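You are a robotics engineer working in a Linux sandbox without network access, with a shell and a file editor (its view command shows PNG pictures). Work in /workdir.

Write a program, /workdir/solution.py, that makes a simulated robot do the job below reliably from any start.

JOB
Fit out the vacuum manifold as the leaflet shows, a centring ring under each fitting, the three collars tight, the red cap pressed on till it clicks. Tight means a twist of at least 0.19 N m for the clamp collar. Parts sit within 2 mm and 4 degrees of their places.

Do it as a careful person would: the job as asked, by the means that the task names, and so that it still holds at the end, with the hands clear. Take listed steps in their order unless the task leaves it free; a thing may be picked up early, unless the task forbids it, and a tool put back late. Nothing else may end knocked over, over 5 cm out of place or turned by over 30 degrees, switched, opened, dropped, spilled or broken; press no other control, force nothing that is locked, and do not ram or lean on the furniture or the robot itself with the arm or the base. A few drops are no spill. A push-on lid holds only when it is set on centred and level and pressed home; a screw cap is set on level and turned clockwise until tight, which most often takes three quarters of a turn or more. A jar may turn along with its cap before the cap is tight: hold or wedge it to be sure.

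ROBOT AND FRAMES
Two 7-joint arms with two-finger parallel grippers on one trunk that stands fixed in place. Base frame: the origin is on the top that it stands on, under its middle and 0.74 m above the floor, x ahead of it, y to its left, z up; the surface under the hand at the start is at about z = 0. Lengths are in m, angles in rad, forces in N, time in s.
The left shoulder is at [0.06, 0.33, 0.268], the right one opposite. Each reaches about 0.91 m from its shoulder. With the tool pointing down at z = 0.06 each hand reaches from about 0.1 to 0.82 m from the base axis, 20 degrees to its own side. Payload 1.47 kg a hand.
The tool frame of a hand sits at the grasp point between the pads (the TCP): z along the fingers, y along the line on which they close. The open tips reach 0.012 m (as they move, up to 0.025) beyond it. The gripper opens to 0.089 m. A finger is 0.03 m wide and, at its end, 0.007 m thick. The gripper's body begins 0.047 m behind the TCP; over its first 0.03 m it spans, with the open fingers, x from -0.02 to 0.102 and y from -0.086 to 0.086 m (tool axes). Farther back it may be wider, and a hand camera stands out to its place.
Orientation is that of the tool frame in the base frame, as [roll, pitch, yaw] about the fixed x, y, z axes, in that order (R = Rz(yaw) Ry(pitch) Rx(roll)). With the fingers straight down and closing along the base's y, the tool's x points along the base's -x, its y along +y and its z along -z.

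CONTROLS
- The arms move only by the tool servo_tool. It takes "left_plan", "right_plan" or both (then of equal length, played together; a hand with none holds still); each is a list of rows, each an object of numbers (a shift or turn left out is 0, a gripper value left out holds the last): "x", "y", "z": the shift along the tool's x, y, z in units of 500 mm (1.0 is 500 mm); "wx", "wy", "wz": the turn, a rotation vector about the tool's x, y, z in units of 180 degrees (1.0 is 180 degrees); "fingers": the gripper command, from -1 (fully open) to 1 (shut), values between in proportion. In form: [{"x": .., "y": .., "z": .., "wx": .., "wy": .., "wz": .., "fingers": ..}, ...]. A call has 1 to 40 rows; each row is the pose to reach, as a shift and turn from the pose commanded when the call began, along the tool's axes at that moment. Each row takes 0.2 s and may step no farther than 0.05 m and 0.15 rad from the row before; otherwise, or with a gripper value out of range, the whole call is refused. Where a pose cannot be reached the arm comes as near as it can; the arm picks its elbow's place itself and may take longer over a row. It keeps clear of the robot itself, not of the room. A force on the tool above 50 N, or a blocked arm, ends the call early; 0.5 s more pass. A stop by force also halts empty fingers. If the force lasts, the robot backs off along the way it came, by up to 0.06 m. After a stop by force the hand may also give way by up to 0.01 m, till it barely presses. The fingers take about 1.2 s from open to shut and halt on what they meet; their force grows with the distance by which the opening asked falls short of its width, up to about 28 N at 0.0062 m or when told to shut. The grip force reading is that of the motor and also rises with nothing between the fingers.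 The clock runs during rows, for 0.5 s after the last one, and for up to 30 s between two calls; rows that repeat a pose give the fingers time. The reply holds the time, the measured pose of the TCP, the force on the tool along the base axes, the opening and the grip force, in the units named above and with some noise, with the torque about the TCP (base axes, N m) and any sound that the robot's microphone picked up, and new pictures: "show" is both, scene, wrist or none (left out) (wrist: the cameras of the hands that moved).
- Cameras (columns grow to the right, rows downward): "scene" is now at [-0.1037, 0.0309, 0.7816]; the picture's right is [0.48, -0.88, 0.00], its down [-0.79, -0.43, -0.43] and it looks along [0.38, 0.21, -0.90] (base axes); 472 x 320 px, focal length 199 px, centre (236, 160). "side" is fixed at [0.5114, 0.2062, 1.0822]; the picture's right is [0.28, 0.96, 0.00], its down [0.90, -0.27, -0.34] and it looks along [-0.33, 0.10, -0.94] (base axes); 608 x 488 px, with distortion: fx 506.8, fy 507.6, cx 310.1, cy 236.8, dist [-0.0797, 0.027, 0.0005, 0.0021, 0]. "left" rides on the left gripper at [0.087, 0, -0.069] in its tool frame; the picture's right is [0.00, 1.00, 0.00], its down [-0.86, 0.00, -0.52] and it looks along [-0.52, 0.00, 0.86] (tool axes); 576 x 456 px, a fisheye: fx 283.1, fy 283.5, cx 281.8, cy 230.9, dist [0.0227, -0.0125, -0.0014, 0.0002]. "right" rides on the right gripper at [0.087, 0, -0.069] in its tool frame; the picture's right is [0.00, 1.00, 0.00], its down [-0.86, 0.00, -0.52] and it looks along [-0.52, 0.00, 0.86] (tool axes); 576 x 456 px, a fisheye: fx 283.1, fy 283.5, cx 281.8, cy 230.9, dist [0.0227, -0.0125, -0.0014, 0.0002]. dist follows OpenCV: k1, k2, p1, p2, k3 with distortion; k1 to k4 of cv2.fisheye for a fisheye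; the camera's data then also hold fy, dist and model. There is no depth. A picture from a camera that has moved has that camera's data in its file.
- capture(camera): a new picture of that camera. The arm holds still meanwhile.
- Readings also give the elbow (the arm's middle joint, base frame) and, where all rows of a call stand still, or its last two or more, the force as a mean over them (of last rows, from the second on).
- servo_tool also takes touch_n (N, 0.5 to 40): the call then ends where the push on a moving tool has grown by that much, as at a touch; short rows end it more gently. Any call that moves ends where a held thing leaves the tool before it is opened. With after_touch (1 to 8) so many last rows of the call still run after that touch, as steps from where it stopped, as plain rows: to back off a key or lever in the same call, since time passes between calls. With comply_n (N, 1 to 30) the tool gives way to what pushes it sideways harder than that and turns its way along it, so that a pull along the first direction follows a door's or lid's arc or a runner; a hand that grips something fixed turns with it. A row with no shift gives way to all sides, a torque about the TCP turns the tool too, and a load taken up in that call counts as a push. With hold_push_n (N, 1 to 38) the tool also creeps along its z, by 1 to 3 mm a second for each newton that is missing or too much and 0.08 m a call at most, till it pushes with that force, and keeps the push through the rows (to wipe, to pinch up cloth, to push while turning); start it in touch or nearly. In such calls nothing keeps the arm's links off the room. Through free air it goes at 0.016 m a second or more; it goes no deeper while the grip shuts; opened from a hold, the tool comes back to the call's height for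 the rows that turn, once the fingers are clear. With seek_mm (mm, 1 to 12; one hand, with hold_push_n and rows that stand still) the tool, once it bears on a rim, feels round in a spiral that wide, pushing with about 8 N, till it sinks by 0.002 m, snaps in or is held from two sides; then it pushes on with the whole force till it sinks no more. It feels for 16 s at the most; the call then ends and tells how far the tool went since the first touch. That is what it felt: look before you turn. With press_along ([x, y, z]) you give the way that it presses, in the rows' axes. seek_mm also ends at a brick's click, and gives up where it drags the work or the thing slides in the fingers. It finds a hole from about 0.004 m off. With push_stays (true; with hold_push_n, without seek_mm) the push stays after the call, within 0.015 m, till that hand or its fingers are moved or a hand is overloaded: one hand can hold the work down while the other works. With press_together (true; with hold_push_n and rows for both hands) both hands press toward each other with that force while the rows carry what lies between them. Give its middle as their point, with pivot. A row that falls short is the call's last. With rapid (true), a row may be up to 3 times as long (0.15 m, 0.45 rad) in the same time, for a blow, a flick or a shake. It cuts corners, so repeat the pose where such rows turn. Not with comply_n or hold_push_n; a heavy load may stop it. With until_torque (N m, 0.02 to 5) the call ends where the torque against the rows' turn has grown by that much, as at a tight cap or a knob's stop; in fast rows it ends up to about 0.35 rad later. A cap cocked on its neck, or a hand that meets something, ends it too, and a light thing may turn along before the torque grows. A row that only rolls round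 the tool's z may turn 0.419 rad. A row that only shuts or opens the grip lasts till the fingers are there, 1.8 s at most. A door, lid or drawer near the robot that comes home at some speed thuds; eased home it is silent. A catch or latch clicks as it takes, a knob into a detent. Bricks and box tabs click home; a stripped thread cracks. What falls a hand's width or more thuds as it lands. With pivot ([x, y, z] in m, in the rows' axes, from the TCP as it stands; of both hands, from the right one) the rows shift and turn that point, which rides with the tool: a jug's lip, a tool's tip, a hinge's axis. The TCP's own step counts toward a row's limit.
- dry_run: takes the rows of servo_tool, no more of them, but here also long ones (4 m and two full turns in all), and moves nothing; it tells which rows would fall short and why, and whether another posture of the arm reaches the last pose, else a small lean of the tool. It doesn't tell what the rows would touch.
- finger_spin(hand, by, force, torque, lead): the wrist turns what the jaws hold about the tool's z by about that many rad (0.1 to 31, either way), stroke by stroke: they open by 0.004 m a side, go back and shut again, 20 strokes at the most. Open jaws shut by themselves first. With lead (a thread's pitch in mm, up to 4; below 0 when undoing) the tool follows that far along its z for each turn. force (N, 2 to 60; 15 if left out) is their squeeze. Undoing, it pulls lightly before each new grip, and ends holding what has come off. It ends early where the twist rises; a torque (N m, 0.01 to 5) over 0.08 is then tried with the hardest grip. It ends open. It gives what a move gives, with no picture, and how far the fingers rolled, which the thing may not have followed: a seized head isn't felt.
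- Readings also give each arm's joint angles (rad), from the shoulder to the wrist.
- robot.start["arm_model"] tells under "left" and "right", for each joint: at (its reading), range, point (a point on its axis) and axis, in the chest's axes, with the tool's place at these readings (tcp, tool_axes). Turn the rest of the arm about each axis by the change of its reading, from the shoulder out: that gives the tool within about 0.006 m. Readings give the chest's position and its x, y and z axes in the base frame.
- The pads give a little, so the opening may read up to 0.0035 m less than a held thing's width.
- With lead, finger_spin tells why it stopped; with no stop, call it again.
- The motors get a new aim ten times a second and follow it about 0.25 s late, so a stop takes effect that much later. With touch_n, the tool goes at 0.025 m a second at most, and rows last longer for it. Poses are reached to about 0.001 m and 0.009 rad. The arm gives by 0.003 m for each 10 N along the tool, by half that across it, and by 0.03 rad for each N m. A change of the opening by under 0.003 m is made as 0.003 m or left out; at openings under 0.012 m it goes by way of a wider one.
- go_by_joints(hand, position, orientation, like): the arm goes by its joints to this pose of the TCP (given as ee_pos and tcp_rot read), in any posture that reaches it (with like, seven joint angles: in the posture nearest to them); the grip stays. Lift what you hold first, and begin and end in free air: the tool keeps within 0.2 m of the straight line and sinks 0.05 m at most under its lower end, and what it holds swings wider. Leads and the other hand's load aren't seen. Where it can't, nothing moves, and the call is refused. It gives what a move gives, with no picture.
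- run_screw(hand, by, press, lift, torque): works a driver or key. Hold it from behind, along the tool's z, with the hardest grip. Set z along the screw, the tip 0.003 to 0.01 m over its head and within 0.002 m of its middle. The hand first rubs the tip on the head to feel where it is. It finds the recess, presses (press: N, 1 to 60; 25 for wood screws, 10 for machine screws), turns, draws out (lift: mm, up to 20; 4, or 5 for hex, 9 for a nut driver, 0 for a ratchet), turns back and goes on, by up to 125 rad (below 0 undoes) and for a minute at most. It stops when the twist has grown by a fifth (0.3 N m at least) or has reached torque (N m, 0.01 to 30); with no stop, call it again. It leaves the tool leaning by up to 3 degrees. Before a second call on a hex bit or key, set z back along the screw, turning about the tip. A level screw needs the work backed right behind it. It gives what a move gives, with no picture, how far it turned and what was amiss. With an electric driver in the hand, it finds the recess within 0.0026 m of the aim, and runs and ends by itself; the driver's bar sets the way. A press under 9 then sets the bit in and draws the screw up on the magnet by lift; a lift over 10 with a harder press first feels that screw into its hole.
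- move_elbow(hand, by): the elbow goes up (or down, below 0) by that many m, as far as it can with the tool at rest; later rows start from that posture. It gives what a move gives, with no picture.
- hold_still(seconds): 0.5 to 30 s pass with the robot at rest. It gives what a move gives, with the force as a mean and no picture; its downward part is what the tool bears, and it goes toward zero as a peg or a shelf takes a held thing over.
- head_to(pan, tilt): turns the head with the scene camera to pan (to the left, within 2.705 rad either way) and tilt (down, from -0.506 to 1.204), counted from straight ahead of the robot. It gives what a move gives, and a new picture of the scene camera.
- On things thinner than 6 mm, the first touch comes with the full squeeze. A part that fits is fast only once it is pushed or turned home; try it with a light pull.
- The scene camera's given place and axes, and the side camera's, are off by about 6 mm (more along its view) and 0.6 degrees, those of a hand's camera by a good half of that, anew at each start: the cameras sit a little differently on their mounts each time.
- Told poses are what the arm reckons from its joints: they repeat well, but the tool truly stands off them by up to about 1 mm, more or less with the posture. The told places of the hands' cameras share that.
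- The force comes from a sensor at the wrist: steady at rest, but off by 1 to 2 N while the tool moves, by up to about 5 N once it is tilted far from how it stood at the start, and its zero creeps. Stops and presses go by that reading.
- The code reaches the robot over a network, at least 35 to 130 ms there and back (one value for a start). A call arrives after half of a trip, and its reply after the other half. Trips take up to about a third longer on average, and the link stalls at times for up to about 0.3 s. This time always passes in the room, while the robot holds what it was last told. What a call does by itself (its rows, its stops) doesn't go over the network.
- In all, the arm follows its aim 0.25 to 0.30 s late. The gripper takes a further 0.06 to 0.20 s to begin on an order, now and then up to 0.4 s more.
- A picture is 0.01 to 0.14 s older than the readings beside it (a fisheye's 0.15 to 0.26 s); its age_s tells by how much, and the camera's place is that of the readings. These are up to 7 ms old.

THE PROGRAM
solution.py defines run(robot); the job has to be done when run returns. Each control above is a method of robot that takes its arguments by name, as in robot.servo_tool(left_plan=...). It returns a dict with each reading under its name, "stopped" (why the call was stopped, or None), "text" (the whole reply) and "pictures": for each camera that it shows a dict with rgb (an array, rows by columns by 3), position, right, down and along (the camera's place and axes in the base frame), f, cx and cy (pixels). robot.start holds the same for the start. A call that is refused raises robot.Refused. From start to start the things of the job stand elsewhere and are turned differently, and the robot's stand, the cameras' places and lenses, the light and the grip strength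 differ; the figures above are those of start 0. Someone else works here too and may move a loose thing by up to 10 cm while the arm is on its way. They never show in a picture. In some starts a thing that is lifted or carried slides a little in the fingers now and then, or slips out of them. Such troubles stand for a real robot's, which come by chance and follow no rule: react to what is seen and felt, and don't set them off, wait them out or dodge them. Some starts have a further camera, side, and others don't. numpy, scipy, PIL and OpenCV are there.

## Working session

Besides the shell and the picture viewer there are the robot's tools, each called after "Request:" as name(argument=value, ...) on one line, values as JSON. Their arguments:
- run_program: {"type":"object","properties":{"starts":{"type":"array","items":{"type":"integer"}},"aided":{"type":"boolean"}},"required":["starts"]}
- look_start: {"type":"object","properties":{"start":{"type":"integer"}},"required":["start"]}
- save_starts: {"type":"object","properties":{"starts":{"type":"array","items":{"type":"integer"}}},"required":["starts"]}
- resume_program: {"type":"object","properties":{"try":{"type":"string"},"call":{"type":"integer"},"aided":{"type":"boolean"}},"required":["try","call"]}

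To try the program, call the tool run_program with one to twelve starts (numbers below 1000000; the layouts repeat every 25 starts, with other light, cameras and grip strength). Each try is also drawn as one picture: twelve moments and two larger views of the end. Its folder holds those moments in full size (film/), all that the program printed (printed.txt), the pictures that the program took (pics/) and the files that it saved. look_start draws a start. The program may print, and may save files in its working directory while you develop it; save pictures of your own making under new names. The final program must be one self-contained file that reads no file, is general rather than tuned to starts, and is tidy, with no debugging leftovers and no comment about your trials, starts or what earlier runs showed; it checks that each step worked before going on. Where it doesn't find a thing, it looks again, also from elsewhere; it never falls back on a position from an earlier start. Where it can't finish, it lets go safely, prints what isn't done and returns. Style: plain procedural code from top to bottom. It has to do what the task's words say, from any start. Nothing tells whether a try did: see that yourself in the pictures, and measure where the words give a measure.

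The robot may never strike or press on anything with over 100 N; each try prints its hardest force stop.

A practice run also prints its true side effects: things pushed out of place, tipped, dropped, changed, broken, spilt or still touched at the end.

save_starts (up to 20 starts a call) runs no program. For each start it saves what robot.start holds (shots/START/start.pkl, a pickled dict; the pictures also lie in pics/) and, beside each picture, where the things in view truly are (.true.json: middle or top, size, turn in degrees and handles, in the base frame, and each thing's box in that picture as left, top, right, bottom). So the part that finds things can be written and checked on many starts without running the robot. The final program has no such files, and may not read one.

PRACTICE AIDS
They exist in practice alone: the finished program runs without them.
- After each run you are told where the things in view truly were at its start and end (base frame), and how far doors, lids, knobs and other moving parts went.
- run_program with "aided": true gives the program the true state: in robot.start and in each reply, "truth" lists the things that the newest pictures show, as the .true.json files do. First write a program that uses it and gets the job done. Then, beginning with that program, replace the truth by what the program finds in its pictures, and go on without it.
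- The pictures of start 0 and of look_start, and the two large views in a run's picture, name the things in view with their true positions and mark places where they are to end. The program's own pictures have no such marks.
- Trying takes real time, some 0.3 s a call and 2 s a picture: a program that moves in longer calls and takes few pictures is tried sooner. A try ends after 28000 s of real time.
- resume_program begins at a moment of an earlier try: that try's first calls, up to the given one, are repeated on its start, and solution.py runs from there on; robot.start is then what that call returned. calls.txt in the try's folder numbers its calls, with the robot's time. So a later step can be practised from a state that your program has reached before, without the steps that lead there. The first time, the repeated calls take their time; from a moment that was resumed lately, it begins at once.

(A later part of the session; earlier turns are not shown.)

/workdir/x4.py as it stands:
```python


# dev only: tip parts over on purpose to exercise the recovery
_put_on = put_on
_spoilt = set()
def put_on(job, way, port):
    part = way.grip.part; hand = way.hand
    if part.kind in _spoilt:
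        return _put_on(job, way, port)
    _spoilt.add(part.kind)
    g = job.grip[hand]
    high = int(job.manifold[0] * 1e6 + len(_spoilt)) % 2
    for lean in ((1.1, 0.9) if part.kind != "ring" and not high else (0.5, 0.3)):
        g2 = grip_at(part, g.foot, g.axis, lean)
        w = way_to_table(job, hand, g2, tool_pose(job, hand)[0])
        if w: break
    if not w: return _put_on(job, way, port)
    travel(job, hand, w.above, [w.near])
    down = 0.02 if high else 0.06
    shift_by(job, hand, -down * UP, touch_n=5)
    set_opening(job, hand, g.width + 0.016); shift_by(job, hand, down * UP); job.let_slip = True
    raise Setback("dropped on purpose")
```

View /workdir/v/a.png

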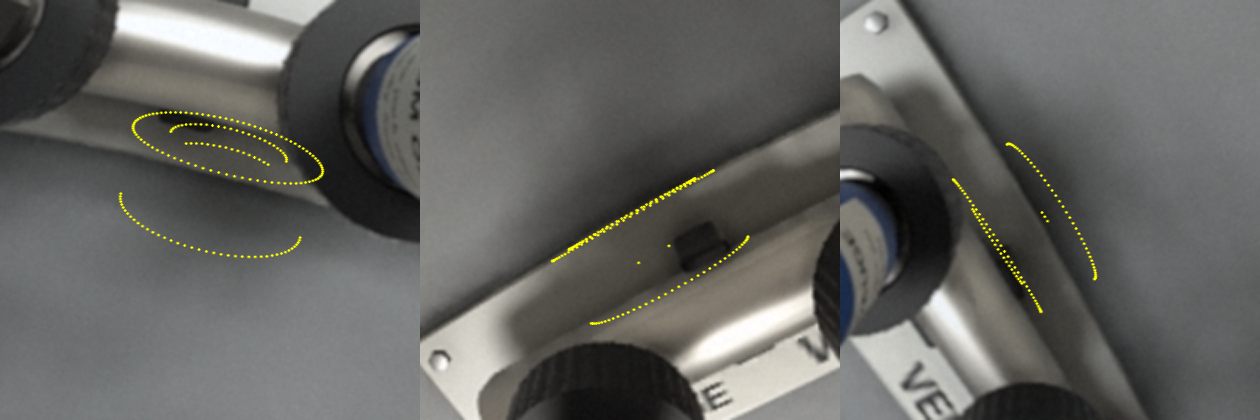

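```bash
cd /workdir && wc -l src/*.py hook.py build.py x4.py && cat build.py && cat src/a_kin.py src/b_move.py
```

```text
  312 src/a_kin.py
   78 src/b_move.py
  202 src/c_see.py
  206 src/d_parts.py
  184 src/e_room.py
  228 src/f_find.py
  176 src/g_plan.py
  221 src/h_hand.py
  108 src/i_finish.py
   78 src/j_run.py
   32 hook.py
    5 build.py
   22 x4.py
 1852 total
import glob,sys
parts=sorted(glob.glob('/workdir/src/[a-y]_*.py'))
text=''.join(open(p).read() for p in parts)
open('/workdir/lib.py','w').write(text)
if len(sys.argv)>1: open('/workdir/solution.py','w').write(text+open(sys.argv[1]).read())
"""Fit out the vacuum manifold: rings, fittings, collars and the red cap."""
import itertools
from types import SimpleNamespace

import cv2
import numpy as np
from scipy import ndimage
from scipy.optimize import least_squares
from scipy.spatial.transform import Rotation

# ---------------------------------------------------------------- the robot

HANDS = ("left", "right")
OTHER = {"left": "right", "right": "left"}
SHOULDER = {"left": np.array([0.06, 0.33, 0.268]), "right": np.array([0.06, -0.33, 0.268])}
SIGN = {"left": np.array([-1.0, 1, -1, 1, -1, 1, -1]), "right": np.ones(7)}
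LINKS = np.array([[0, 0, 0], [0, 0, 0], [0, 0, 0.293], [0.0525, 0, 0],
                  [-0.0775, 0, 0.3425], [0, 0, 0], [-0.076, 0, 0.097]])
FLANGE_TO_TCP = 0.1498
LOW = np.array([-3.054, -2.024, -3.054, -0.052, -3.054, -1.658, -3.054])
HIGH = np.array([3.054, 2.059, 3.054, 3.159, 3.054, 3.106, 3.054])
FLIP = np.diag([-1.0, -1.0, 1.0])
UP = np.array([0.0, 0.0, 1.0])
FULL_WIDTH = 0.0888
CAMERA_AT = np.array([0.087, 0.0, -0.069])

# Capsules (frame, from, to, radius) of the right arm; frame 7 is the tool's. The left mirrors it.
ARM_CAPSULES = [
    (0, (0, -0.02, 0), (0, 0.07, 0), 0.052),
    (1, (0, 0.075, 0), (0, 0.075, 0.11), 0.048), (1, (0, 0.04, 0.11), (0, -0.02, 0.11), 0.05),
    (1, (0, 0, 0.16), (0, 0, 0.2), 0.046),
    (2, (0, 0, -0.05), (0.0525, 0, 0), 0.05), (2, (0.0525, 0.015, 0), (0.0525, -0.07, 0), 0.048),
    (3, (-0.04, -0.07, 0.03), (-0.0775, -0.07, 0.06), 0.046), (3, (-0.0775, 0, 0.05), (-0.0775, 0, 0.19), 0.047),
    (4, (0, -0.03, -0.115), (0, -0.06, -0.08), 0.036), (4, (0, -0.06, -0.04), (0, -0.06, 0), 0.04),
    (5, (0, 0, 0), (-0.076, 0, -0.01), 0.044), (5, (-0.076, 0, 0.025), (-0.076, 0, 0.07), 0.042),
    (7, (0, 0, -0.145), (0, 0, -0.115), 0.04), (7, (0, -0.025, -0.08), (0, 0.025, -0.08), 0.031),
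    (7, (0.012, -0.03, -0.06), (0.012, 0.03, -0.06), 0.013), (7, (-0.012, -0.03, -0.06), (-0.012, 0.03, -0.06), 0.013),
    (7, (0.04, 0, -0.088), (0.065, 0, -0.08), 0.012), (7, (0.087, 0, -0.074), (0.087, 0, -0.074), 0.023),
    (7, (-0.04, -0.012, -0.125), (-0.04, 0.012, -0.125), 0.02),
    (7, (-0.035, -0.012, -0.095), (-0.035, 0.012, -0.095), 0.018)]
# Balls of one finger: x, y beyond the pad, height over the tip, radius.
FINGER_BALLS = np.array([
    [-0.011, 0.0035, 0.004, 0.0045], [0, 0.0035, 0.004, 0.0045], [0.011, 0.0035, 0.004, 0.0045],
    [-0.009, 0.005, 0.015, 0.007], [0.009, 0.005, 0.015, 0.007],
    [-0.007, 0.008, 0.029, 0.009], [0.007, 0.008, 0.029, 0.009],
    [0, 0.016, 0.045, 0.016], [0, 0.025, 0.063, 0.017]])
# The camera mast: capsules (from, to, radius), and the middle and half size of the plate at its foot.
MAST = [((0, 0, 0.02), (0, 0, 0.06), 0.046), ((-0.078, 0, 0.1), (-0.078, 0, 0.1), 0.035),
        ((0, 0, 0.1), (-0.16, 0, 0.76), 0.024), ((-0.16, 0, 0.8), (-0.16, 0, 0.8), 0.11)]
MAST_PLATE = np.array([[-0.003, 0, 0.098], [0.077, 0.028, 0.009]])


def unit(v):
    return v / (np.linalg.norm(v, axis=-1, keepdims=True) + 1e-12)


def norm(v):
    return np.linalg.norm(v, axis=-1)


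def dot(a, b):
    return (a * b).sum(-1)


def wrap(angle):
    return (angle + np.pi) % (2 * np.pi) - np.pi


def rot_z(angle):
    angle = np.asarray(angle, float)
    c, s, o = np.cos(angle), np.sin(angle), np.zeros_like(angle)
    return np.stack([c, -s, o, s, c, o, o, o, o + 1], -1).reshape(angle.shape + (3, 3))


def rot_y(angle):
    angle = np.asarray(angle, float)
    c, s, o = np.cos(angle), np.sin(angle), np.zeros_like(angle)
    return np.stack([c, o, s, o, o + 1, o, -s, o, c], -1).reshape(angle.shape + (3, 3))


def from_rotvec(vector):
    return Rotation.from_rotvec(vector).as_matrix()


def to_rotvec(matrix):
    return Rotation.from_matrix(matrix).as_rotvec()


def pointing_down(yaw, lean=0.0):
    """Tool axes with the camera looking towards yaw; a lean above 0 swings the wrist away from the camera."""
    return rot_z(yaw) @ np.diag([-1.0, 1.0, -1.0]) @ rot_y(lean)


def yaw_of(axes):
    return np.arctan2(-axes[0, 1], axes[1, 1])


def tip_reach(width):
    """How far the finger tips reach beyond the TCP at this opening."""
    return np.sqrt(0.055 ** 2 - (width / 2 - 0.0089) ** 2) - 0.030


def frames(hand, joints):
    """Place and axes of the seven joints and of the tool."""
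    angles = np.asarray(joints, float) * SIGN[hand]
    place = np.broadcast_to(SHOULDER[hand], angles.shape[:-1] + (3,))
    axes = np.broadcast_to(np.eye(3), angles.shape[:-1] + (3, 3))
    out = []
    for j in range(7):
        place = place + axes @ LINKS[j]
        axes = axes @ (rot_y if j % 2 else rot_z)(angles[..., j])
        out.append((place, axes))
    out.append((place + axes[..., 2] * FLANGE_TO_TCP, axes @ FLIP))
    return out


def postures(hand, place, axes, count=120):
    """Joint angles that reach a tool pose, in closed form for a sweep of the last joint."""
    a7 = np.linspace(-2.9, 2.9, count)
    r6 = axes @ FLIP @ rot_z(-a7)
    wrist = place - axes[:, 2] * FLANGE_TO_TCP - r6 @ LINKS[6] - SHOULDER[hand]
    reach = norm(wrist)
    upper, fore = LINKS[2] + LINKS[3], LINKS[4]
    y6 = r6[:, :, 1]
    flat = wrist - dot(wrist, y6)[:, None] * y6
    found = []
    with np.errstate(invalid="ignore", divide="ignore"):
        a4 = (np.arccos((reach ** 2 - upper @ upper - fore @ fore) / (2 * norm(upper) * norm(fore)))
              + np.arctan2(upper[0], upper[2]) - np.arctan2(fore[0], fore[2]))
        local = upper @ rot_y(a4) + fore
        cosine = (local[:, 2] / norm(flat))[:, None]
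        for cone, side in itertools.product((1, -1), (1, -1)):
            z4 = cosine * unit(flat) + cone * np.sqrt(1 - cosine ** 2) * np.cross(y6, unit(flat))
            x4 = (wrist - local[:, 2:] * z4) / local[:, :1]
            r4 = np.stack([x4, np.cross(z4, x4), z4], -1)
            r3, rest = r4 @ rot_y(-a4), np.swapaxes(r4, 1, 2) @ r6
            found.append(np.stack([
                np.arctan2(side * r3[:, 1, 2], side * r3[:, 0, 2]), side * np.arccos(r3[:, 2, 2]),
                np.arctan2(side * r3[:, 2, 1], -side * r3[:, 2, 0]), a4,
                np.arctan2(-rest[:, 0, 1], rest[:, 1, 1]), np.arctan2(-rest[:, 2, 0], rest[:, 2, 2]), a7], -1))
    joints = np.concatenate(found) * SIGN[hand]
    return joints[((joints > LOW + 0.1) & (joints < HIGH - 0.1)).all(1)]


def follow(hand, joints, place, axes):
    """The postures (steps, arms, 7) that arms pass while their tools go straight to a pose."""
    joints = np.array(joints, float).reshape(-1, 7)
    from_place, from_axes = (np.array(a) for a in frames(hand, joints)[7])
    turn = to_rotvec(axes @ np.swapaxes(from_axes, 1, 2))
    steps = int(max(2, np.ceil(norm(place - from_place).max() / 0.015), np.ceil(norm(turn).max() / 0.12)))
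    passed = []
    for share in np.arange(1, steps + 1) / steps:
        aim_place, aim_axes = from_place + share * (place - from_place), from_rotvec(share * turn) @ from_axes
        for _ in range(2):
            chain = frames(hand, joints)
            spins = np.stack([chain[j][1][:, :, 1 if j % 2 else 2] * SIGN[hand][j] for j in range(7)], 1)
            levers = np.stack([chain[7][0] - chain[j][0] for j in range(7)], 1)
            jac = np.concatenate([np.cross(spins, levers), spins], 2)
            miss = np.concatenate([aim_place - chain[7][0], to_rotvec(aim_axes @ np.swapaxes(chain[7][1], 1, 2))], 1)
            step = jac @ np.linalg.solve(np.swapaxes(jac, 1, 2) @ jac + 1e-4 * np.eye(6), miss[:, :, None])
            joints = joints + np.clip(step[:, :, 0], -0.3, 0.3)
        passed.append(joints)
    passed = np.array(passed)
    lost = (norm(frames(hand, joints)[7][0] - place) > 0.002) | ((passed < LOW + 0.03) | (passed > HIGH - 0.03)).any((0, 2))
    return passed, ~lost


# ---------------------------------------------------------------- clearance

def arm_balls(hand):
    rows = []
    for frame, a, b, radius in ARM_CAPSULES:
        count = int(np.ceil(norm(np.subtract(b, a)) / radius)) + 1
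        rows += [(frame, *point, radius) for point in np.linspace(a, b, count)]
    return np.array(rows) * [1, 1, -1 if hand == "left" else 1, 1, 1]


ARM_BALLS = {hand: arm_balls(hand) for hand in HANDS}


def hand_balls(width, load=None):
    """Balls (x, y, z, radius) of the fingers and of what they hold, in the tool's frame."""
    finger = FINGER_BALLS * [1, 1, -1, 1] + [0, width / 2, tip_reach(width), 0]
    knuckle = np.append((finger[-1, :3] + [0, 0.035, -0.09]) / 2, 0.018)
    side = np.vstack([finger, knuckle])
    return np.vstack([side, side * [1, -1, 1, 1]] + ([] if load is None else [load]))


def body_balls(hand, joints, width, load=None):
    """Centres (postures, balls, 3), radii and frame numbers of a whole arm."""
    extra = hand_balls(width, load)
    balls = np.vstack([ARM_BALLS[hand], np.c_[np.full(len(extra), 7), extra]])
    chain = frames(hand, np.reshape(joints, (-1, 7)))
    link = balls[:, 0].astype(int)
    centres = np.concatenate([chain[j][0][:, None] + balls[link == j, 1:4] @ np.swapaxes(chain[j][1], 1, 2)
                              for j in np.unique(link)], 1)
    return centres, balls[:, 4], link


def gap_to_capsule(points, a, b, radius):
    a, span = np.asarray(a, float), np.subtract(b, a)
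    along = np.clip((points - a) @ span / (span @ span + 1e-12), 0, 1)
    return norm(points - a - along[..., None] * span) - radius


def gap_to_post(points, x, y, radius, top):
    out, over = np.hypot(points[..., 0] - x, points[..., 1] - y) - radius, points[..., 2] - top
    return np.hypot(np.maximum(out, 0), np.maximum(over, 0)) + np.minimum(np.maximum(out, over), 0)


def gap_to_balls(points, centres, radii):
    squares = dot(points, points)[..., None] + dot(centres, centres) - 2 * points @ centres.T
    return (np.sqrt(np.maximum(squares, 0)) - radii).min(-1)


def gap_to_things(points, room):
    """Distance to the things on the table, less the berth that each is given."""
    gap = np.full(points.shape[:-1], 1.0)
    for post in room["posts"]:
        gap = np.minimum(gap, gap_to_post(points, *post))
    for capsule in room["capsules"]:
        gap = np.minimum(gap, gap_to_capsule(points, *capsule))
    for planes in room["solids"]:
        gap = np.minimum(gap, (points @ planes[:, :3].T - planes[:, 3]).max(-1))
    return gap


def gap_to_trunk(points):
    gap = norm(np.maximum(np.abs(points - MAST_PLATE[0]) - MAST_PLATE[1], 0))
    for capsule in MAST:
        gap = np.minimum(gap, gap_to_capsule(points, *capsule))
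    gap = np.minimum(gap, gap_to_post(points, 0, 0, 0.05, 0.04))
    for x, y, _ in SHOULDER.values():
        gap = np.minimum(gap, gap_to_post(points, x, y, 0.048, 0.27))
        gap = np.minimum(gap, gap_to_post(points, x, y, 0.064, 0.012))
        gap = np.minimum(gap, gap_to_post(points, x - 0.07, y, 0.028, 0.05))
    return gap


def clearance(hand, joints, room, width, load=None, hand_only=False):
    """Room left round the arm and the hand with its load, for each posture."""
    centres, radii, link = body_balls(hand, joints, width, load)
    outer = link >= 2
    gap = gap_to_things(centres, room) - radii
    gap[:, outer] = np.minimum(gap[:, outer], gap_to_trunk(centres[:, outer]) - radii[outer] - 0.006)
    gap = np.minimum(gap, gap_to_balls(centres, *room["other arm"]) - radii - 0.025)
    if hand_only:
        return gap[:, link == 7].min(1)
    far, near = link >= 5, link <= 2
    apart = norm(centres[:, far, None] - centres[:, None, near]) - radii[near]
    gap[:, far] = np.minimum(gap[:, far], apart.min(-1) - radii[far] - 0.008)
    far, near = link == 7, link == 3
    apart = norm(centres[:, far, None] - centres[:, None, near]) - radii[near]
    gap[:, far] = np.minimum(gap[:, far], apart.min(-1) - radii[far])
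    bulky = np.arange(len(radii)) < len(ARM_BALLS[hand])
    gap[:, bulky] = np.minimum(gap[:, bulky], centres[:, bulky, 2] - radii[bulky])
    gap[:, ~bulky] = np.minimum(gap[:, ~bulky], 4 * (centres[:, ~bulky, 2] - radii[~bulky]) - 0.005)
    return np.minimum(gap[:, link < 7].min(1) - 0.01, gap[:, link == 7].min(1))


def awkwardness(joints):
    """How far postures are from elbow up, wrist straight and the joints in mid range."""
    joints = np.asarray(joints)
    edge = np.maximum(0, 0.5 - np.minimum(joints - LOW, HIGH - joints))
    return (0.5 * joints[..., 4] ** 2 + 0.15 * joints[..., 2] ** 2 + 0.03 * joints[..., 0] ** 2
            + 0.02 * joints[..., 6] ** 2 + 3 * (edge ** 2).sum(-1) + 2 * np.maximum(0, 0.6 - joints[..., 5]))


def between(a, b, step=0.04):
    weights = np.array([1, 1, 0.7, 0.7, 0.5, 0.4, 0.2])
    return np.linspace(a, b, int(np.abs((b - a) * weights).max() / step) + 2)


def joint_path(hand, start, goal, room, width, load, rng, margin=0.015):
    """Postures between which the arm can go straight by its joints, or None."""
    at_ends = clearance(hand, [start, goal], room, width, load)

    def free(a, b):
        way = between(a, b, 0.025)
        needed = np.minimum(margin, np.minimum(at_ends[0] - 0.003 + 0.05 * norm(way - start),
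                                               at_ends[1] - 0.003 + 0.05 * norm(way - goal)))
        return all((clearance(hand, way[k::4], room, width, load) >= needed[k::4]).all()
                   for k in (2, 0, 1, 3) if len(way) > k)

    if free(start, goal):
        return [goal]
    trees = [[(start, None)], [(goal, None)]]
    for attempt in range(1000):
        grown, other = trees[attempt % 2], trees[1 - attempt % 2]
        share = rng.uniform(-0.2, 1.2)
        spread = np.array([0.7, 0.5, 0.5, 0.5, 0.4, 0.5, 1.0]) * min(0.4 + attempt / 200, 2.0)
        sample = np.clip(start + share * (goal - start) + spread * rng.normal(size=7), LOW + 0.12, HIGH - 0.12)
        nearest = min(grown, key=lambda node: norm(node[0] - sample))
        sample = nearest[0] + (sample - nearest[0]) * min(1.0, rng.uniform(0.3, 1.2) / norm(sample - nearest[0]))
        if not free(nearest[0], sample):
            continue
        grown.append((sample, nearest))
        partner = min(other, key=lambda node: norm(node[0] - sample))
        if free(sample, partner[0]):
            halves = []
            for node in (grown[-1], partner)[::-1 if attempt % 2 else 1]:
                halves.append([])
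                while node:
                    halves[-1].append(node[0])
                    node = node[1]
            way = halves[0][::-1] + halves[1]
            path, here = [], 0
            while here < len(way) - 1:
                here = next(k for k in range(len(way) - 1, here, -1) if k == here + 1 or free(way[here], way[k]))
                path.append(way[here])
            return path
    return joint_path(hand, start, goal, room, width, load, rng, 0.003) if margin > 0.003 else None


# ---------------------------------------------------------------- moving

PARKED = np.array([0.0, -0.4, 0.0, 0.9, 0.0, 2.3, 0.0])


class Setback(Exception):
    """A step did not work out as planned."""


def order(job, control, **arguments):
    reply = getattr(job.robot, control)(**arguments)
    job.state.update(reply)
    job.let_slip |= "left the tool" in (reply.get("stopped") or "")
    return reply


def reading(job, hand, name):
    return np.array(job.state[f"{hand}_{name}"], float)


def tool_pose(job, hand):
    return reading(job, hand, "ee_pos"), Rotation.from_euler("xyz", reading(job, hand, "tcp_rot")).as_matrix()


def servo(job, hand, place, axes=None, step=0.02, turn_step=0.12, rest=0, **options):
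    """Take the tool straight to a pose. Rows count from the pose last commanded, which job.aim tracks."""
    from_place, from_axes = job.aim[hand]
    axes = from_axes if axes is None else axes
    shift, turn = (place - from_place) @ from_axes, to_rotvec(from_axes.T @ axes)
    count = int(np.clip(np.ceil(max(norm(shift) / step, norm(turn) / turn_step)), 1, 40 - rest))
    shares = np.append(np.arange(1, count + 1) / count, np.ones(rest))
    rows = [dict(zip(("x", "y", "z", "wx", "wy", "wz"), (share * np.append(shift / 0.5, turn / np.pi)).tolist()))
            for share in shares]
    reply = order(job, "servo_tool", **{f"{hand}_plan": rows}, **options)
    job.aim[hand] = (np.array(place, float), axes)
    if reply["stopped"] and "on the row's line" in reply["stopped"]:
        way = unit(place - from_place)
        job.aim[hand] = (from_place + way * ((tool_pose(job, hand)[0] - from_place) @ way), axes)
    elif reply["stopped"]:
        job.aim[hand] = tool_pose(job, hand)
    return reply


def set_opening(job, hand, width):
    """Open the fingers to a width, or shut them for 0, and return the width that they reach."""
    order(job, "servo_tool", **{f"{hand}_plan": [{"fingers": float(np.clip(1 - 2 * width / FULL_WIDTH, -1, 1))}]})
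    job.opened_to[hand] = width or job.opened_to[hand]
    return float(reading(job, hand, "width"))


def go_by_joints(job, hand, start, goal):
    """One straight leg in joint space; halved where the tool would stray far, or where the robot refuses it."""
    track = frames(hand, np.linspace(start, goal, 21))[7][0]
    place, axes = frames(hand, goal)[7]
    reply = None
    if gap_to_capsule(track, track[0], track[-1], 0).max() < 0.12 and track[:, 2].min() > track[[0, -1], 2].min() - 0.03:
        try:
            reply = order(job, "go_by_joints", hand=hand, position=place.tolist(), like=goal.tolist(),
                          orientation=Rotation.from_matrix(axes).as_euler("xyz").tolist())
            job.aim[hand] = tool_pose(job, hand) if reply["stopped"] else (place, axes)
        except job.robot.Refused as why:
            note("<<refused", hand, goal.round(1).tolist(), place.round(2).tolist(), str(why)[:150], ">>")
            reply = servo(job, hand, place, axes) if norm(goal - start) < 0.3 else None
    if reply is None:
        go_by_joints(job, hand, start, (start + goal) / 2)
        go_by_joints(job, hand, (start + goal) / 2, goal)
    elif reply["stopped"]:
        raise Setback(f"the {hand} arm {reply['stopped']}")


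def stand_up(job, hand):
    """Draw an arm up over its own base, where it hides little and is out of the other's way."""
    place, axes = job.aim[hand]
    servo(job, hand, np.append(place[:2], max(place[2], 0.40)), step=0.04)
    joints = reading(job, hand, "joint angles")
    go_by_joints(job, hand, joints, PARKED + joints * [1, 0, 0, 0, 0, 0, 0.5])
```

```bash
cd /workdir && cat src/c_see.py src/d_parts.py
```

```text
# ---------------------------------------------------------------- pictures

PITCH = 0.09
BORE_Z = 0.070
LEAFLET = np.array([[-0.21, 0, 0], [0.21, 0, 0], [0.21, 0.139, 0.263], [-0.21, 0.139, 0.263]])


def as_view(picture, error=np.zeros(6)):
    """A picture with its camera's data, corrected by the error of the camera's mount."""
    left, _, right = np.linalg.svd(np.array([picture[name] for name in ("right", "down", "along")]).T)
    view = SimpleNamespace(
        told=(np.array(picture["position"], float), left @ right), dist=picture.get("dist"),
        focal=np.array([picture["f"], picture.get("fy", picture["f"])]), middle=np.array([picture["cx"], picture["cy"]]))
    rgb = cv2.GaussianBlur(np.asarray(picture["rgb"], np.float32), (0, 0), 0.7) + 12
    view.colour = np.log(rgb)
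    view.grey = view.colour.mean(2)
    slope = cv2.Sobel(rgb, -1, 1, 0, scale=1 / 8) + 1j * cv2.Sobel(rgb, -1, 0, 1, scale=1 / 8)
    strength = np.sqrt((np.abs(slope) ** 2).mean(2)) + 1e-3
    weakest = 0.03 * cv2.blur(rgb.mean(2), (9, 9))
    edges = (slope ** 2).mean(2) / strength / (cv2.dilate(strength, np.ones((5, 5))) + weakest)
    view.edges = np.dstack([edges.real, edges.imag]).astype(np.float32)
    view.soft_edges = cv2.GaussianBlur(view.edges, (0, 0), 1.5)
    return remounted(view, error)


def remounted(view, error):
    place, axes = view.told
    view.place, view.axes = place + axes @ error[:3], axes @ from_rotvec(error[3:])
    return view


def lens_curve(view, angle):
    return np.polyval(np.append(view.dist[::-1], 1), angle ** 2)


def project(view, points):
    local = (points - view.place) @ view.axes
    if view.dist is None:
        return view.middle + view.focal * local[..., :2] / np.maximum(local[..., 2:], 1e-3)
    off_axis = norm(local[..., :2])[..., None] + 1e-12
    angle = np.minimum(np.arctan2(off_axis, local[..., 2:]), 1.5)
    return view.middle + view.focal * local[..., :2] * angle * lens_curve(view, angle) / off_axis


def rays(view, pixels):
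    flat = (pixels - view.middle) / view.focal
    if view.dist is None:
        return unit(np.concatenate([flat, np.ones_like(flat[..., :1])], -1)) @ view.axes.T
    angle = bent = norm(flat)[..., None]
    for _ in range(5):
        angle = bent / lens_curve(view, angle)
    return np.concatenate([unit(flat) * np.sin(angle), np.cos(angle)], -1) @ view.axes.T


def sample(image, pixels):
    flat = np.ascontiguousarray(pixels, np.float32).reshape(-1, 2)
    padded = np.resize(flat, (len(flat) // 1024 + 1, 1024, 2))
    values = cv2.remap(image, padded, None, cv2.INTER_LINEAR, borderMode=cv2.BORDER_REPLICATE)
    return values.reshape((-1,) + image.shape[2:])[:len(flat)].reshape(pixels.shape[:-1] + image.shape[2:])


def depth_rays(view):
    height, width = view.grey.shape
    return rays(view, np.stack(np.meshgrid(np.arange(1, width, 3), np.arange(1, height, 3)), -1)).astype(np.float32)


def depth_map(view, centres, radii):
    """How far the camera sees before it meets one of these balls, for every third pixel."""
    ways = depth_rays(view)
    offsets = (centres - view.place).astype(np.float32)
    apart = norm(offsets) > radii + 0.012
    offsets, radii = offsets[apart], radii[apart].astype(np.float32)
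    along = ways @ offsets.T
    met = (along > 0) & (dot(offsets, offsets) - along ** 2 < radii ** 2)
    depth = np.where(met, along - radii / 2, 9).min(-1)
    if view.dist is not None:
        depth[(ways @ view.axes[:, 2] < 0.58) | (ways @ view.axes[:, 1] > 0.55)] = 0
    return depth


def in_sight(view, points):
    """Whether points lie in the picture with nothing of the robot before them."""
    pixels = project(view, points)
    inside = ((pixels > 3) & (pixels < np.array(view.grey.shape[::-1]) - 4)).all(-1)
    cells = np.where(inside[..., None], pixels // 3, 0).astype(int)
    return inside & (view.depth[cells[..., 1], cells[..., 0]] > norm(points - view.place))


def trunk_balls():
    rows = [(*point, radius) for a, b, radius in MAST[:3] for point in np.linspace(a, b, 2 + int(norm(np.subtract(b, a)) / 0.015))]
    rows = [row for row in rows if row[2] < 0.55] + [(0, 0, 0.01, 0.05)]
    rows += [(x, y, 0.098, 0.016) for x in np.arange(-0.07, 0.07, 0.015) for y in (-0.016, 0, 0.016)]
    for x, y, _ in SHOULDER.values():
        rows += [(x, y, z, 0.05) for z in np.arange(0.03, 0.27, 0.025)] + [(x, y, 0, 0.064), (x - 0.07, y, 0.03, 0.028)]
    return np.array(rows)


def robot_balls(job):
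    """Centres and radii of balls that cover the robot as it stands."""
    trunk = trunk_balls()
    arms = [body_balls(hand, reading(job, hand, "joint angles"), reading(job, hand, "width")) for hand in HANDS]
    return np.vstack([trunk[:, :3]] + [arm[0][0] for arm in arms]), np.concatenate([trunk[:, 3]] + [arm[1] for arm in arms])


def look(job, camera):
    if camera in HANDS:
        order(job, "hold_still", seconds=0.5)
    view = as_view(order(job, "capture", camera=camera)["pictures"][camera], job.mount_error[camera])
    view.depth = depth_map(view, *robot_balls(job))
    return view


def level_grid(centre, reach, step):
    line = np.arange(-reach, reach + step / 2, step)
    return np.stack(np.meshgrid(centre[0] + line, centre[1] + line, 0.0, indexing="ij"), -1)[:, :, 0]


def ring_mean(layer, inner, outer, step):
    """Mean of a map over an annulus round each of its cells."""
    distance = norm(level_grid((0, 0), step * np.ceil(outer / step), step))
    kernel = np.clip((outer - distance) / step + 0.5, 0, 1) * np.clip((distance - inner) / step + 0.5 + (inner == 0), 0, 1)
    return cv2.filter2D(layer.astype(np.float32), -1, (kernel / kernel.sum()).astype(np.float32))


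def peaks(layer, apart, count):
    """Cells of the highest local maxima of a map."""
    cells = np.argwhere((layer == ndimage.maximum_filter(layer, apart)) & (layer > 0))
    return tuple(cells[np.argsort(-layer[tuple(cells.T)])[:count]].T)


def placed(points, frames_xy_yaw):
    """Points of a thing that stands on the table, for each (x, y, yaw) of it."""
    poses = np.asarray(frames_xy_yaw, float)
    return points @ np.swapaxes(rot_z(poses[..., 2]), -1, -2) + (poses * [1, 1, 0])[..., None, :]


def step_across(view, poses, inner, outer):
    """How much brighter a picture is at some points of a thing than at their partners just outside."""
    inner, outer = placed(inner, poses), placed(outer, poses)
    step = sample(view.grey, project(view, inner)) - sample(view.grey, project(view, outer))
    return np.clip(step, -0.25, 0.25) * 4 * (in_sight(view, inner) & in_sight(view, outer))


def find_manifold(view):
    """(x, y, yaw) of the middle port with x towards PUMP and the labels towards -y, and how sure that is."""
    step = 0.002
    grid = level_grid((0.25, 0), 0.6, step) + BORE_Z * UP
    layer = sample(view.grey, project(view, grid))
    bores = (ring_mean(layer, 0.013, 0.019, step) - ring_mean(layer, 0, 0.008, step)) * in_sight(view, grid)
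    cells = peaks(bores, 9, 150)
    spots, darkness = grid[cells], np.minimum(bores[cells], 0.6)
    label = np.array([(x, y, 0.006) for x in np.linspace(-0.12, 0.12, 17) for y in (-0.0315, -0.0505)])
    beside = label + np.tile([[0, 0.009, 0], [0, -0.009, 0]], (17, 1))
    best = (0.0, None)
    for a, c in np.argwhere(np.abs(norm(spots[:, None] - spots) - 2 * PITCH) < 0.01):
        b = norm(spots - (spots[a] + spots[c]) / 2).argmin()
        if norm(spots[b] - (spots[a] + spots[c]) / 2) < 0.006:
            along = spots[c] - spots[a]
            pose = np.append(spots[[a, b, c], :2].mean(0), np.arctan2(along[1], along[0]))
            shifts = np.linspace(-0.006, 0.006, 5)[:, None] * [-np.sin(pose[2]), np.cos(pose[2]), 0]
            score = darkness[[a, b, c]].min() + step_across(view, pose + shifts, label, beside).mean(-1).max()
            best = max(best, (score, pose), key=lambda found: found[0])
    return best


def find_leaflet(views, manifold):
    """(x, y, yaw) of the middle of the leaflet's foot, and how sure that is."""
    rim = np.concatenate([np.linspace(LEAFLET[k - 1], LEAFLET[k], 12)[1:-1] for k in range(4)])
    inward = np.repeat([np.cross(np.cross(LEAFLET[1] - LEAFLET[0], LEAFLET[3] - LEAFLET[0]), LEAFLET[k] - LEAFLET[k - 1])
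                        for k in range(4)], 10, 0)
    best = np.append(placed(np.array([[0, 0.25, 0]]), manifold)[0, :2], manifold[2])
    for reach, step, swing, turns in ((0.45, 0.015, 0.7, 19), (0.02, 0.004, 0.08, 9)):
        spots = level_grid(best, reach, step).reshape(-1, 3)
        spots = spots[np.abs(((spots - manifold * [1, 1, 0]) @ rot_z(manifold[2]))[:, 1] - 0.25) < 0.2]
        poses = (spots[:, None] + (best[2] + np.linspace(-swing, swing, turns))[:, None] * UP).reshape(-1, 3)
        offset = unit(inward) * (0.004 + step / 2)
        scores = np.mean([step_across(view, poses, rim + offset, rim - offset).mean(-1) for view in views], 0)
        best = poses[scores.argmax()]
    return scores.max(), best


def hidden_by(view, balls):
    """The same view, with what lies behind some balls (x, y, z, radius) counted as out of sight."""
    return SimpleNamespace(**{**vars(view), "depth": np.minimum(view.depth, depth_map(view, balls[:, :3], balls[:, 3]))})


def mask_furniture(job, view):
    """Let the leaflet and the manifold with its parts hide what lies behind them, as the robot does."""
    pipe = [(x, 0, 0.036) for x in np.arange(-0.12, 0.121, 0.012)] + [(x, 0, 0.056) for x in (-PITCH, 0, PITCH)]
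    balls = [(*centre, 0.021) for centre in placed(np.array(pipe), job.manifold)]
    balls += [(*part.foot + (top - radius / 3) * UP, radius) for part in job.parts if part.port is not None
              for radius, top in SHAPES[part.kind].steps]
    view = hidden_by(view, np.array(balls))
    corner, across, _, up = placed(LEAFLET, job.leaflet)
    face = np.linalg.inv(np.array([across - corner, up - corner, unit(np.cross(across - corner, up - corner))]))
    eye, ways = (view.place - corner) @ face, depth_rays(view) @ face
    reach = -eye[2] / (ways[..., 2] + 1e-9)
    met = (reach > 0) & (np.abs(eye[:2] + reach[..., None] * ways[..., :2] - 0.5) < 0.54).all(-1)
    view.depth = np.where(met, np.minimum(view.depth, reach - 0.03), view.depth)
    return view


# ---------------------------------------------------------------- the parts

def round_shape(section, rims, walls):
    """A turned part, from millimetres: its half section (r, z), its rims (r, z, rounding) and walls (r, z, z)."""
    solid = np.zeros((320, 120), np.uint8)
    cv2.fillPoly(solid, [np.round(4 * np.array(section)).astype(np.int32)], 1)
    solid = cv2.erode(solid, np.ones((3, 3)), borderType=cv2.BORDER_REPLICATE)
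    radius, height = np.max(section, 0) / 1000
    steps = [(r / 1000, z / 1000) for r, z in section if not any(p >= r and q >= z and (p, q) != (r, z) for p, q in section)]
    return SimpleNamespace(solid=solid > 0, rims=np.array(rims) / 1000, walls=np.reshape(walls, (-1, 3)) / 1000,
                           radius=radius, height=height, steps=steps, section=np.array(section) / 1000)


FLANGE = [(0, 0), (20, 0), (20, 5), (12, 5)]
FLANGE_RIMS = [(20, 0.5, 0), (20, 5, 0), (13.3, 0, 0)]
RING = [(10.5, 0), (13, 0), (13, 3.5), (16.3, 3.5), (17.5, 5), (16.3, 6.5), (13, 6.5), (13, 10), (10.5, 10)]
SHAPES = {
    "port": round_shape([(0, 0), (20.5, 0), (20.5, 4), (14, 4), (14, 0)], [(10.3, 0, 0)], []),
    "ring": round_shape(RING, [(15, 5.1, 2.7), (13, 9.7, 0), (10.4, 9.7, 0)], []),
    "tipped ring": round_shape(RING, [(15.6, 5, 2), (15.6, 5, -2), (13.3, 3.3, 0), (13.3, 6.7, 0)], []),
    "gauge": round_shape(FLANGE + [(12, 20), (15, 21), (15, 66), (13.5, 69), (0, 69)],
                         FLANGE_RIMS + [(14.7, 21, 0), (13.5, 69, 0)], [(15, 22, 65)]),
    "valve": round_shape(FLANGE + [(12, 37), (13.3, 38), (13.3, 53), (12.2, 55), (0, 55)],
                         FLANGE_RIMS + [(13.2, 38, 0), (12.2, 55, 0)], [(13.3, 39, 53)]),
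    "nozzle": round_shape(FLANGE + [(12, 26), (6.3, 31), (6.1, 54.3), (0, 54.3)],
                          FLANGE_RIMS + [(12, 26, 0), (6.5, 30.5, 0), (6.1, 54.3, 0)], [(12, 8, 25), (6.5, 32, 52)]),
    "collar": round_shape([(21, 0), (26.7, 0), (26.7, 22), (16.3, 22), (16.3, 15), (21, 15)],
                          [(26.8, 0.7, 0), (26.6, 21.8, 0), (16.3, 21.5, 0), (21, 0.3, 0), (16.3, 15.3, 0)], [(26.7, 2, 21)]),
    "cap": round_shape([(0, 0), (10.5, 0), (10.5, 21.5), (5, 23), (0, 23)],
                       [(10.5, 0.5, 0), (10.3, 21.5, 0), (7.4, 0, 0)], [(10.5, 2, 21)]),
    "clamped nozzle": round_shape([(0, 0), (26.7, 0), (26.7, 11), (12, 11), (12, 26), (6.3, 31), (6.1, 54.3), (0, 54.3)],
                                  [(26.6, 10.8, 0), (12, 26, 0), (6.5, 30.5, 0), (6.1, 54.3, 0)], [(12, 12, 25), (6.5, 32, 52)])}
# What gives a part away: weights of red, green and blue (or edges), its height, and annuli (from, to, weight).
DARK = (-1 / 3, -1 / 3, -1 / 3)
CLUES = {"ring": (DARK, 0.005, [(0.0135, 0.0175, 1), (0.021, 0.026, -0.5), (0, 0.012, -0.5)]),
         "gauge": ((-0.5, -0.5, 1), 0.062, [(0, 0.012, 1), (0.034, 0.042, -1)]),
         "valve": ((-0.5, 1, -0.5), 0.05, [(0, 0.011, 1), (0.028, 0.036, -1)]),
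         "nozzle": (None, 0.008, [(0, 0.022, 2), (0.036, 0.046, -2)]),
         "collar": (DARK, 0.014, [(0.016, 0.024, 1), (0.036, 0.042, -1)]),
         "cap": ((1, -0.5, -0.5), 0.015, [(0, 0.008, 1), (0.02, 0.028, -1)])}
PEG_Z = 0.016
PEGS = np.array([[-0.07, 0, 0], [0.07, 0, 0]])
# Angles from upright at which a fallen part may come to rest.
TILTS = {"ring": (0, 0.35, 0.7, 1.1, np.pi / 2), "gauge": (0, 1.65, np.pi), "valve": (0, 1.7, np.pi), "nozzle": (0, 1.85),
         "collar": (0, 0.35, np.pi / 2, np.pi - 0.35, np.pi), "cap": (0, np.pi / 2, np.pi)}


def axes_along(axis):
    """Some frame whose z is this axis."""
    first = unit(np.cross([0.6, 0.8, 0.013], axis))
    return np.stack([first, np.cross(axis, first), axis], -1)


def outline(kind, foot, axis, eye):
    """Points, and directions, of the edges that a part shows to an eye."""
    shape, axes = SHAPES["tipped ring" if kind == "ring" and axis[2] < 0.7 else kind], axes_along(axis)
    eye = (eye - foot) @ axes
    points, tangents = [], []
    for radius, z, rounding in shape.rims:
        out = rot_z(np.linspace(0, 2 * np.pi, int(radius / 0.0003), endpoint=False))[:, :, 0]
        tangents.append(np.cross(UP, out))
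        points.append(radius * out + z * UP + rounding * unit(np.cross(tangents[-1], eye - radius * out - z * UP)))
    for radius, low, high in shape.walls:
        heights = np.arange(low, high, 0.0016)[:, None]
        for side in (1, -1) if norm(eye[:2]) > 1.2 * radius else ():
            out = rot_z(np.arctan2(eye[1], eye[0]) + side * np.arccos(radius / norm(eye[:2])))[:, 0]
            points.append(radius * out + heights * UP)
            tangents.append(np.tile(UP, (len(heights), 1)))
    points, tangents = np.concatenate(points), np.concatenate(tangents)
    probes = points[:, None] + unit(eye - points)[:, None] * np.geomspace(0.0015, 0.07, 24)[:, None]
    rows, columns = (probes[..., 2] * 4000).astype(int), (norm(probes[..., :2]) * 4000).astype(int)
    free = ~(shape.solid[np.clip(rows, 0, 319), np.minimum(columns, 119)] & (rows > 1)).any(1)
    return foot + points[free] @ axes.T, tangents[free] @ axes.T


def share_shown(view, kind, foot, axis=UP):
    return in_sight(view, outline(kind, foot, axis, view.place)[0]).mean()


def edge_match(view, points, tangents, shifts, soft=False):
    """For each shift of an outline, how well the picture's edges run along it; and its length in pixels."""
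    pixels = project(view, points + shifts[:, None])
    way = project(view, points + 0.001 * tangents) - project(view, points)
    length = norm(way)
    way = unit(way)
    edges = sample(view.soft_edges if soft else view.edges, pixels)
    along = edges[..., 0] * (way[:, 1] ** 2 - way[:, 0] ** 2) - edges[..., 1] * 2 * way[:, 0] * way[:, 1]
    return along @ length / (1.05 * length.sum() + 1e-6), 1.6 * length.sum()


def fit_outline(view, kind, foot, axis=UP, reach=0.008, ways=np.eye(3)[:2]):
    """Shift a part along two ways till its outline lies on the picture's edges; gives the match and its foot."""
    pixel = norm(foot - view.place) / view.focal[0]
    score = 0.0
    for reach, step in ((reach, pixel), (1.5 * pixel, pixel / 6)):
        points, tangents = outline(kind, foot, axis, view.place)
        seen = in_sight(view, points)
        if seen.mean() < 0.3:
            return 0.0, foot
        shifts = level_grid((0, 0), reach, step)[..., :2].reshape(-1, 2) @ ways
        scores, _ = edge_match(view, points[seen], tangents[seen], shifts)
        score, foot = scores.max(), foot + shifts[scores.argmax()]
    return score, foot


def weight_of(view, points):
    """How much a picture counts for these points: more from near and from above, nothing where they are hidden."""
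    offset = view.place - points
    return in_sight(view, points) * (offset[..., 2] > 0.45 * norm(offset)) * (view.focal[0] / 283 * 0.25 / norm(offset)) ** 2


def clue_map(views, kind, points, step):
    """How much each place of a level grid looks like such a part, over several pictures."""
    mix, _, annuli = CLUES[kind]
    total, weights = np.zeros(points.shape[:2]), np.full(points.shape[:2], 0.03)
    for view in views:
        weight = weight_of(view, points)
        if weight.any():
            layer = sample(norm(view.edges) if mix is None else view.colour @ np.float32(mix), project(view, points))
            free = (weight > 0).astype(np.float32)
            shares = [ring_mean(free, inner, outer, step) for inner, outer, _ in annuli]
            clue = sum(factor * ring_mean(layer * free, inner, outer, step) / (share + 1e-3)
                       for (inner, outer, factor), share in zip(annuli, shares))
            weight = weight * (shares[0] > 0.5) * (np.min(shares, 0) > 0.3)
            total, weights = total + weight * clue, weights + weight
    return total / weights


def confirm(views, kind, foot, axis=UP, reach=0.008):
    """Fit a part in the three pictures that show it best; gives the mean match and its foot."""
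    body = foot + np.linspace(0, SHAPES[kind].height, 3)[:, None] * axis
    weights = np.array([weight_of(view, body).mean() for view in views])
    best = [k for k in np.argsort(-weights)[:3] if weights[k] > max(0.1, weights.max() / 3)]
    if not best:
        return 0.0, foot
    scores, feet = zip(*(fit_outline(views[k], kind, foot, axis, reach) for k in best))
    return np.average(scores, weights=weights[best]), np.average(feet, 0, weights[best] * (np.array(scores) + 1e-3) ** 2)


def rest_height(kind, axis):
    """Height of a part's foot over the surface on which it rests with this axis."""
    radius, z = SHAPES[kind].section.T
    return (radius * norm(axis[:2]) - z * axis[2]).max()


def likely_axes(kind):
    size = max(SHAPES[kind].radius, SHAPES[kind].height / 2)
    axes = []
    for tilt in TILTS[kind]:
        count = 1 + int(2 * np.pi * abs(np.sin(tilt)) * size / 0.006)
        axes += list(rot_z(np.arange(count) * 2 * np.pi / count) @ [np.sin(tilt), 0, np.cos(tilt)])
    return axes


def evidence(view, kind, middle, axis, shifts, soft=False):
    """For each shift of a part, the length of edges in a picture that it explains, less those that are missing."""
    points, tangents = outline(kind, middle - axis * SHAPES[kind].height / 2, axis, view.place)
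    seen = np.flatnonzero(in_sight(view, points))[::2 if soft else 1]
    if len(seen) < 10:
        return np.zeros(len(shifts))
    match, length = edge_match(view, points[seen], tangents[seen], shifts, soft)
    return (match - (0.12 if soft else 0.2)) * length


def polish(views, kind, middle, axis):
    """Move and tip a part till it fits several pictures best; gives the evidence, its middle and its axis."""
    cube = np.array(list(itertools.product((0, -1, 1), repeat=3)))
    size = max(SHAPES[kind].radius, SHAPES[kind].height / 2)
    for step in (0.003, 0.002, 0.002, 0.001, 0.001, 0.001, 0.0005, 0.0005):
        axes = unit(axis + np.array([[0, 0], [1, 0], [-1, 0], [0, 1], [0, -1]]) @ axes_along(axis).T[:2] * step / size)
        scores = np.array([sum(evidence(view, kind, middle, tipped, step * cube, step > 0.001) for view in views) for tipped in axes])
        best = np.unravel_index(scores.argmax(), scores.shape)
        axis, middle = axes[best[0]], middle + step * cube[best[1]]
    return scores.max(), middle, axis


def best_pose(views, kind, starts):
    """The best pose (match, foot, axis) that polishing some (middle, axis) leads to."""
    half = SHAPES[kind].height / 2
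    _, middle, axis = max((polish(views, kind, *start) for start in starts), key=lambda found: found[0])
    match = np.mean([fit_outline(view, kind, middle - half * axis, axis, reach=0.001)[0] for view in views])
    if kind == "ring" and axis[2] < 0:
        axis = -axis
    if abs(axis[2]) > 0.99:
        axis = np.sign(axis[2]) * UP
    return match, middle - half * axis, axis


def pose_in(views, kind, spot, reach):
    """The pose (match, foot, axis) in which a part that has fallen near a spot fits some pictures best."""
    half, trials = SHAPES[kind].height / 2, []
    for axis in likely_axes(kind):
        middle = spot + (rest_height(kind, axis) + half * axis[2]) * UP
        total, normal, moment = 0.0, 0.02 * np.outer(UP, UP), 0.02 * middle[2] * UP
        for view in views:
            shifts = level_grid((0, 0), reach, 2 * norm(middle - view.place) / view.focal[0]).reshape(-1, 3)
            scores = evidence(view, kind, middle, axis, shifts, soft=True)
            seen_at = middle + shifts[scores.argmax()]
            across = np.eye(3) - np.outer(unit(seen_at - view.place), unit(seen_at - view.place))
            total, normal, moment = total + scores.max(), normal + across, moment + across @ seen_at
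        trials.append((total, np.linalg.solve(normal, moment), axis))
    starts = [trial[1:] for trial in sorted(trials, key=lambda trial: -trial[0])[:2 * len(views)]]
    starts += [(middle, -axis) for middle, axis in starts[:2] if kind in ("cap", "collar")]
    return best_pose(views, kind, starts)
```

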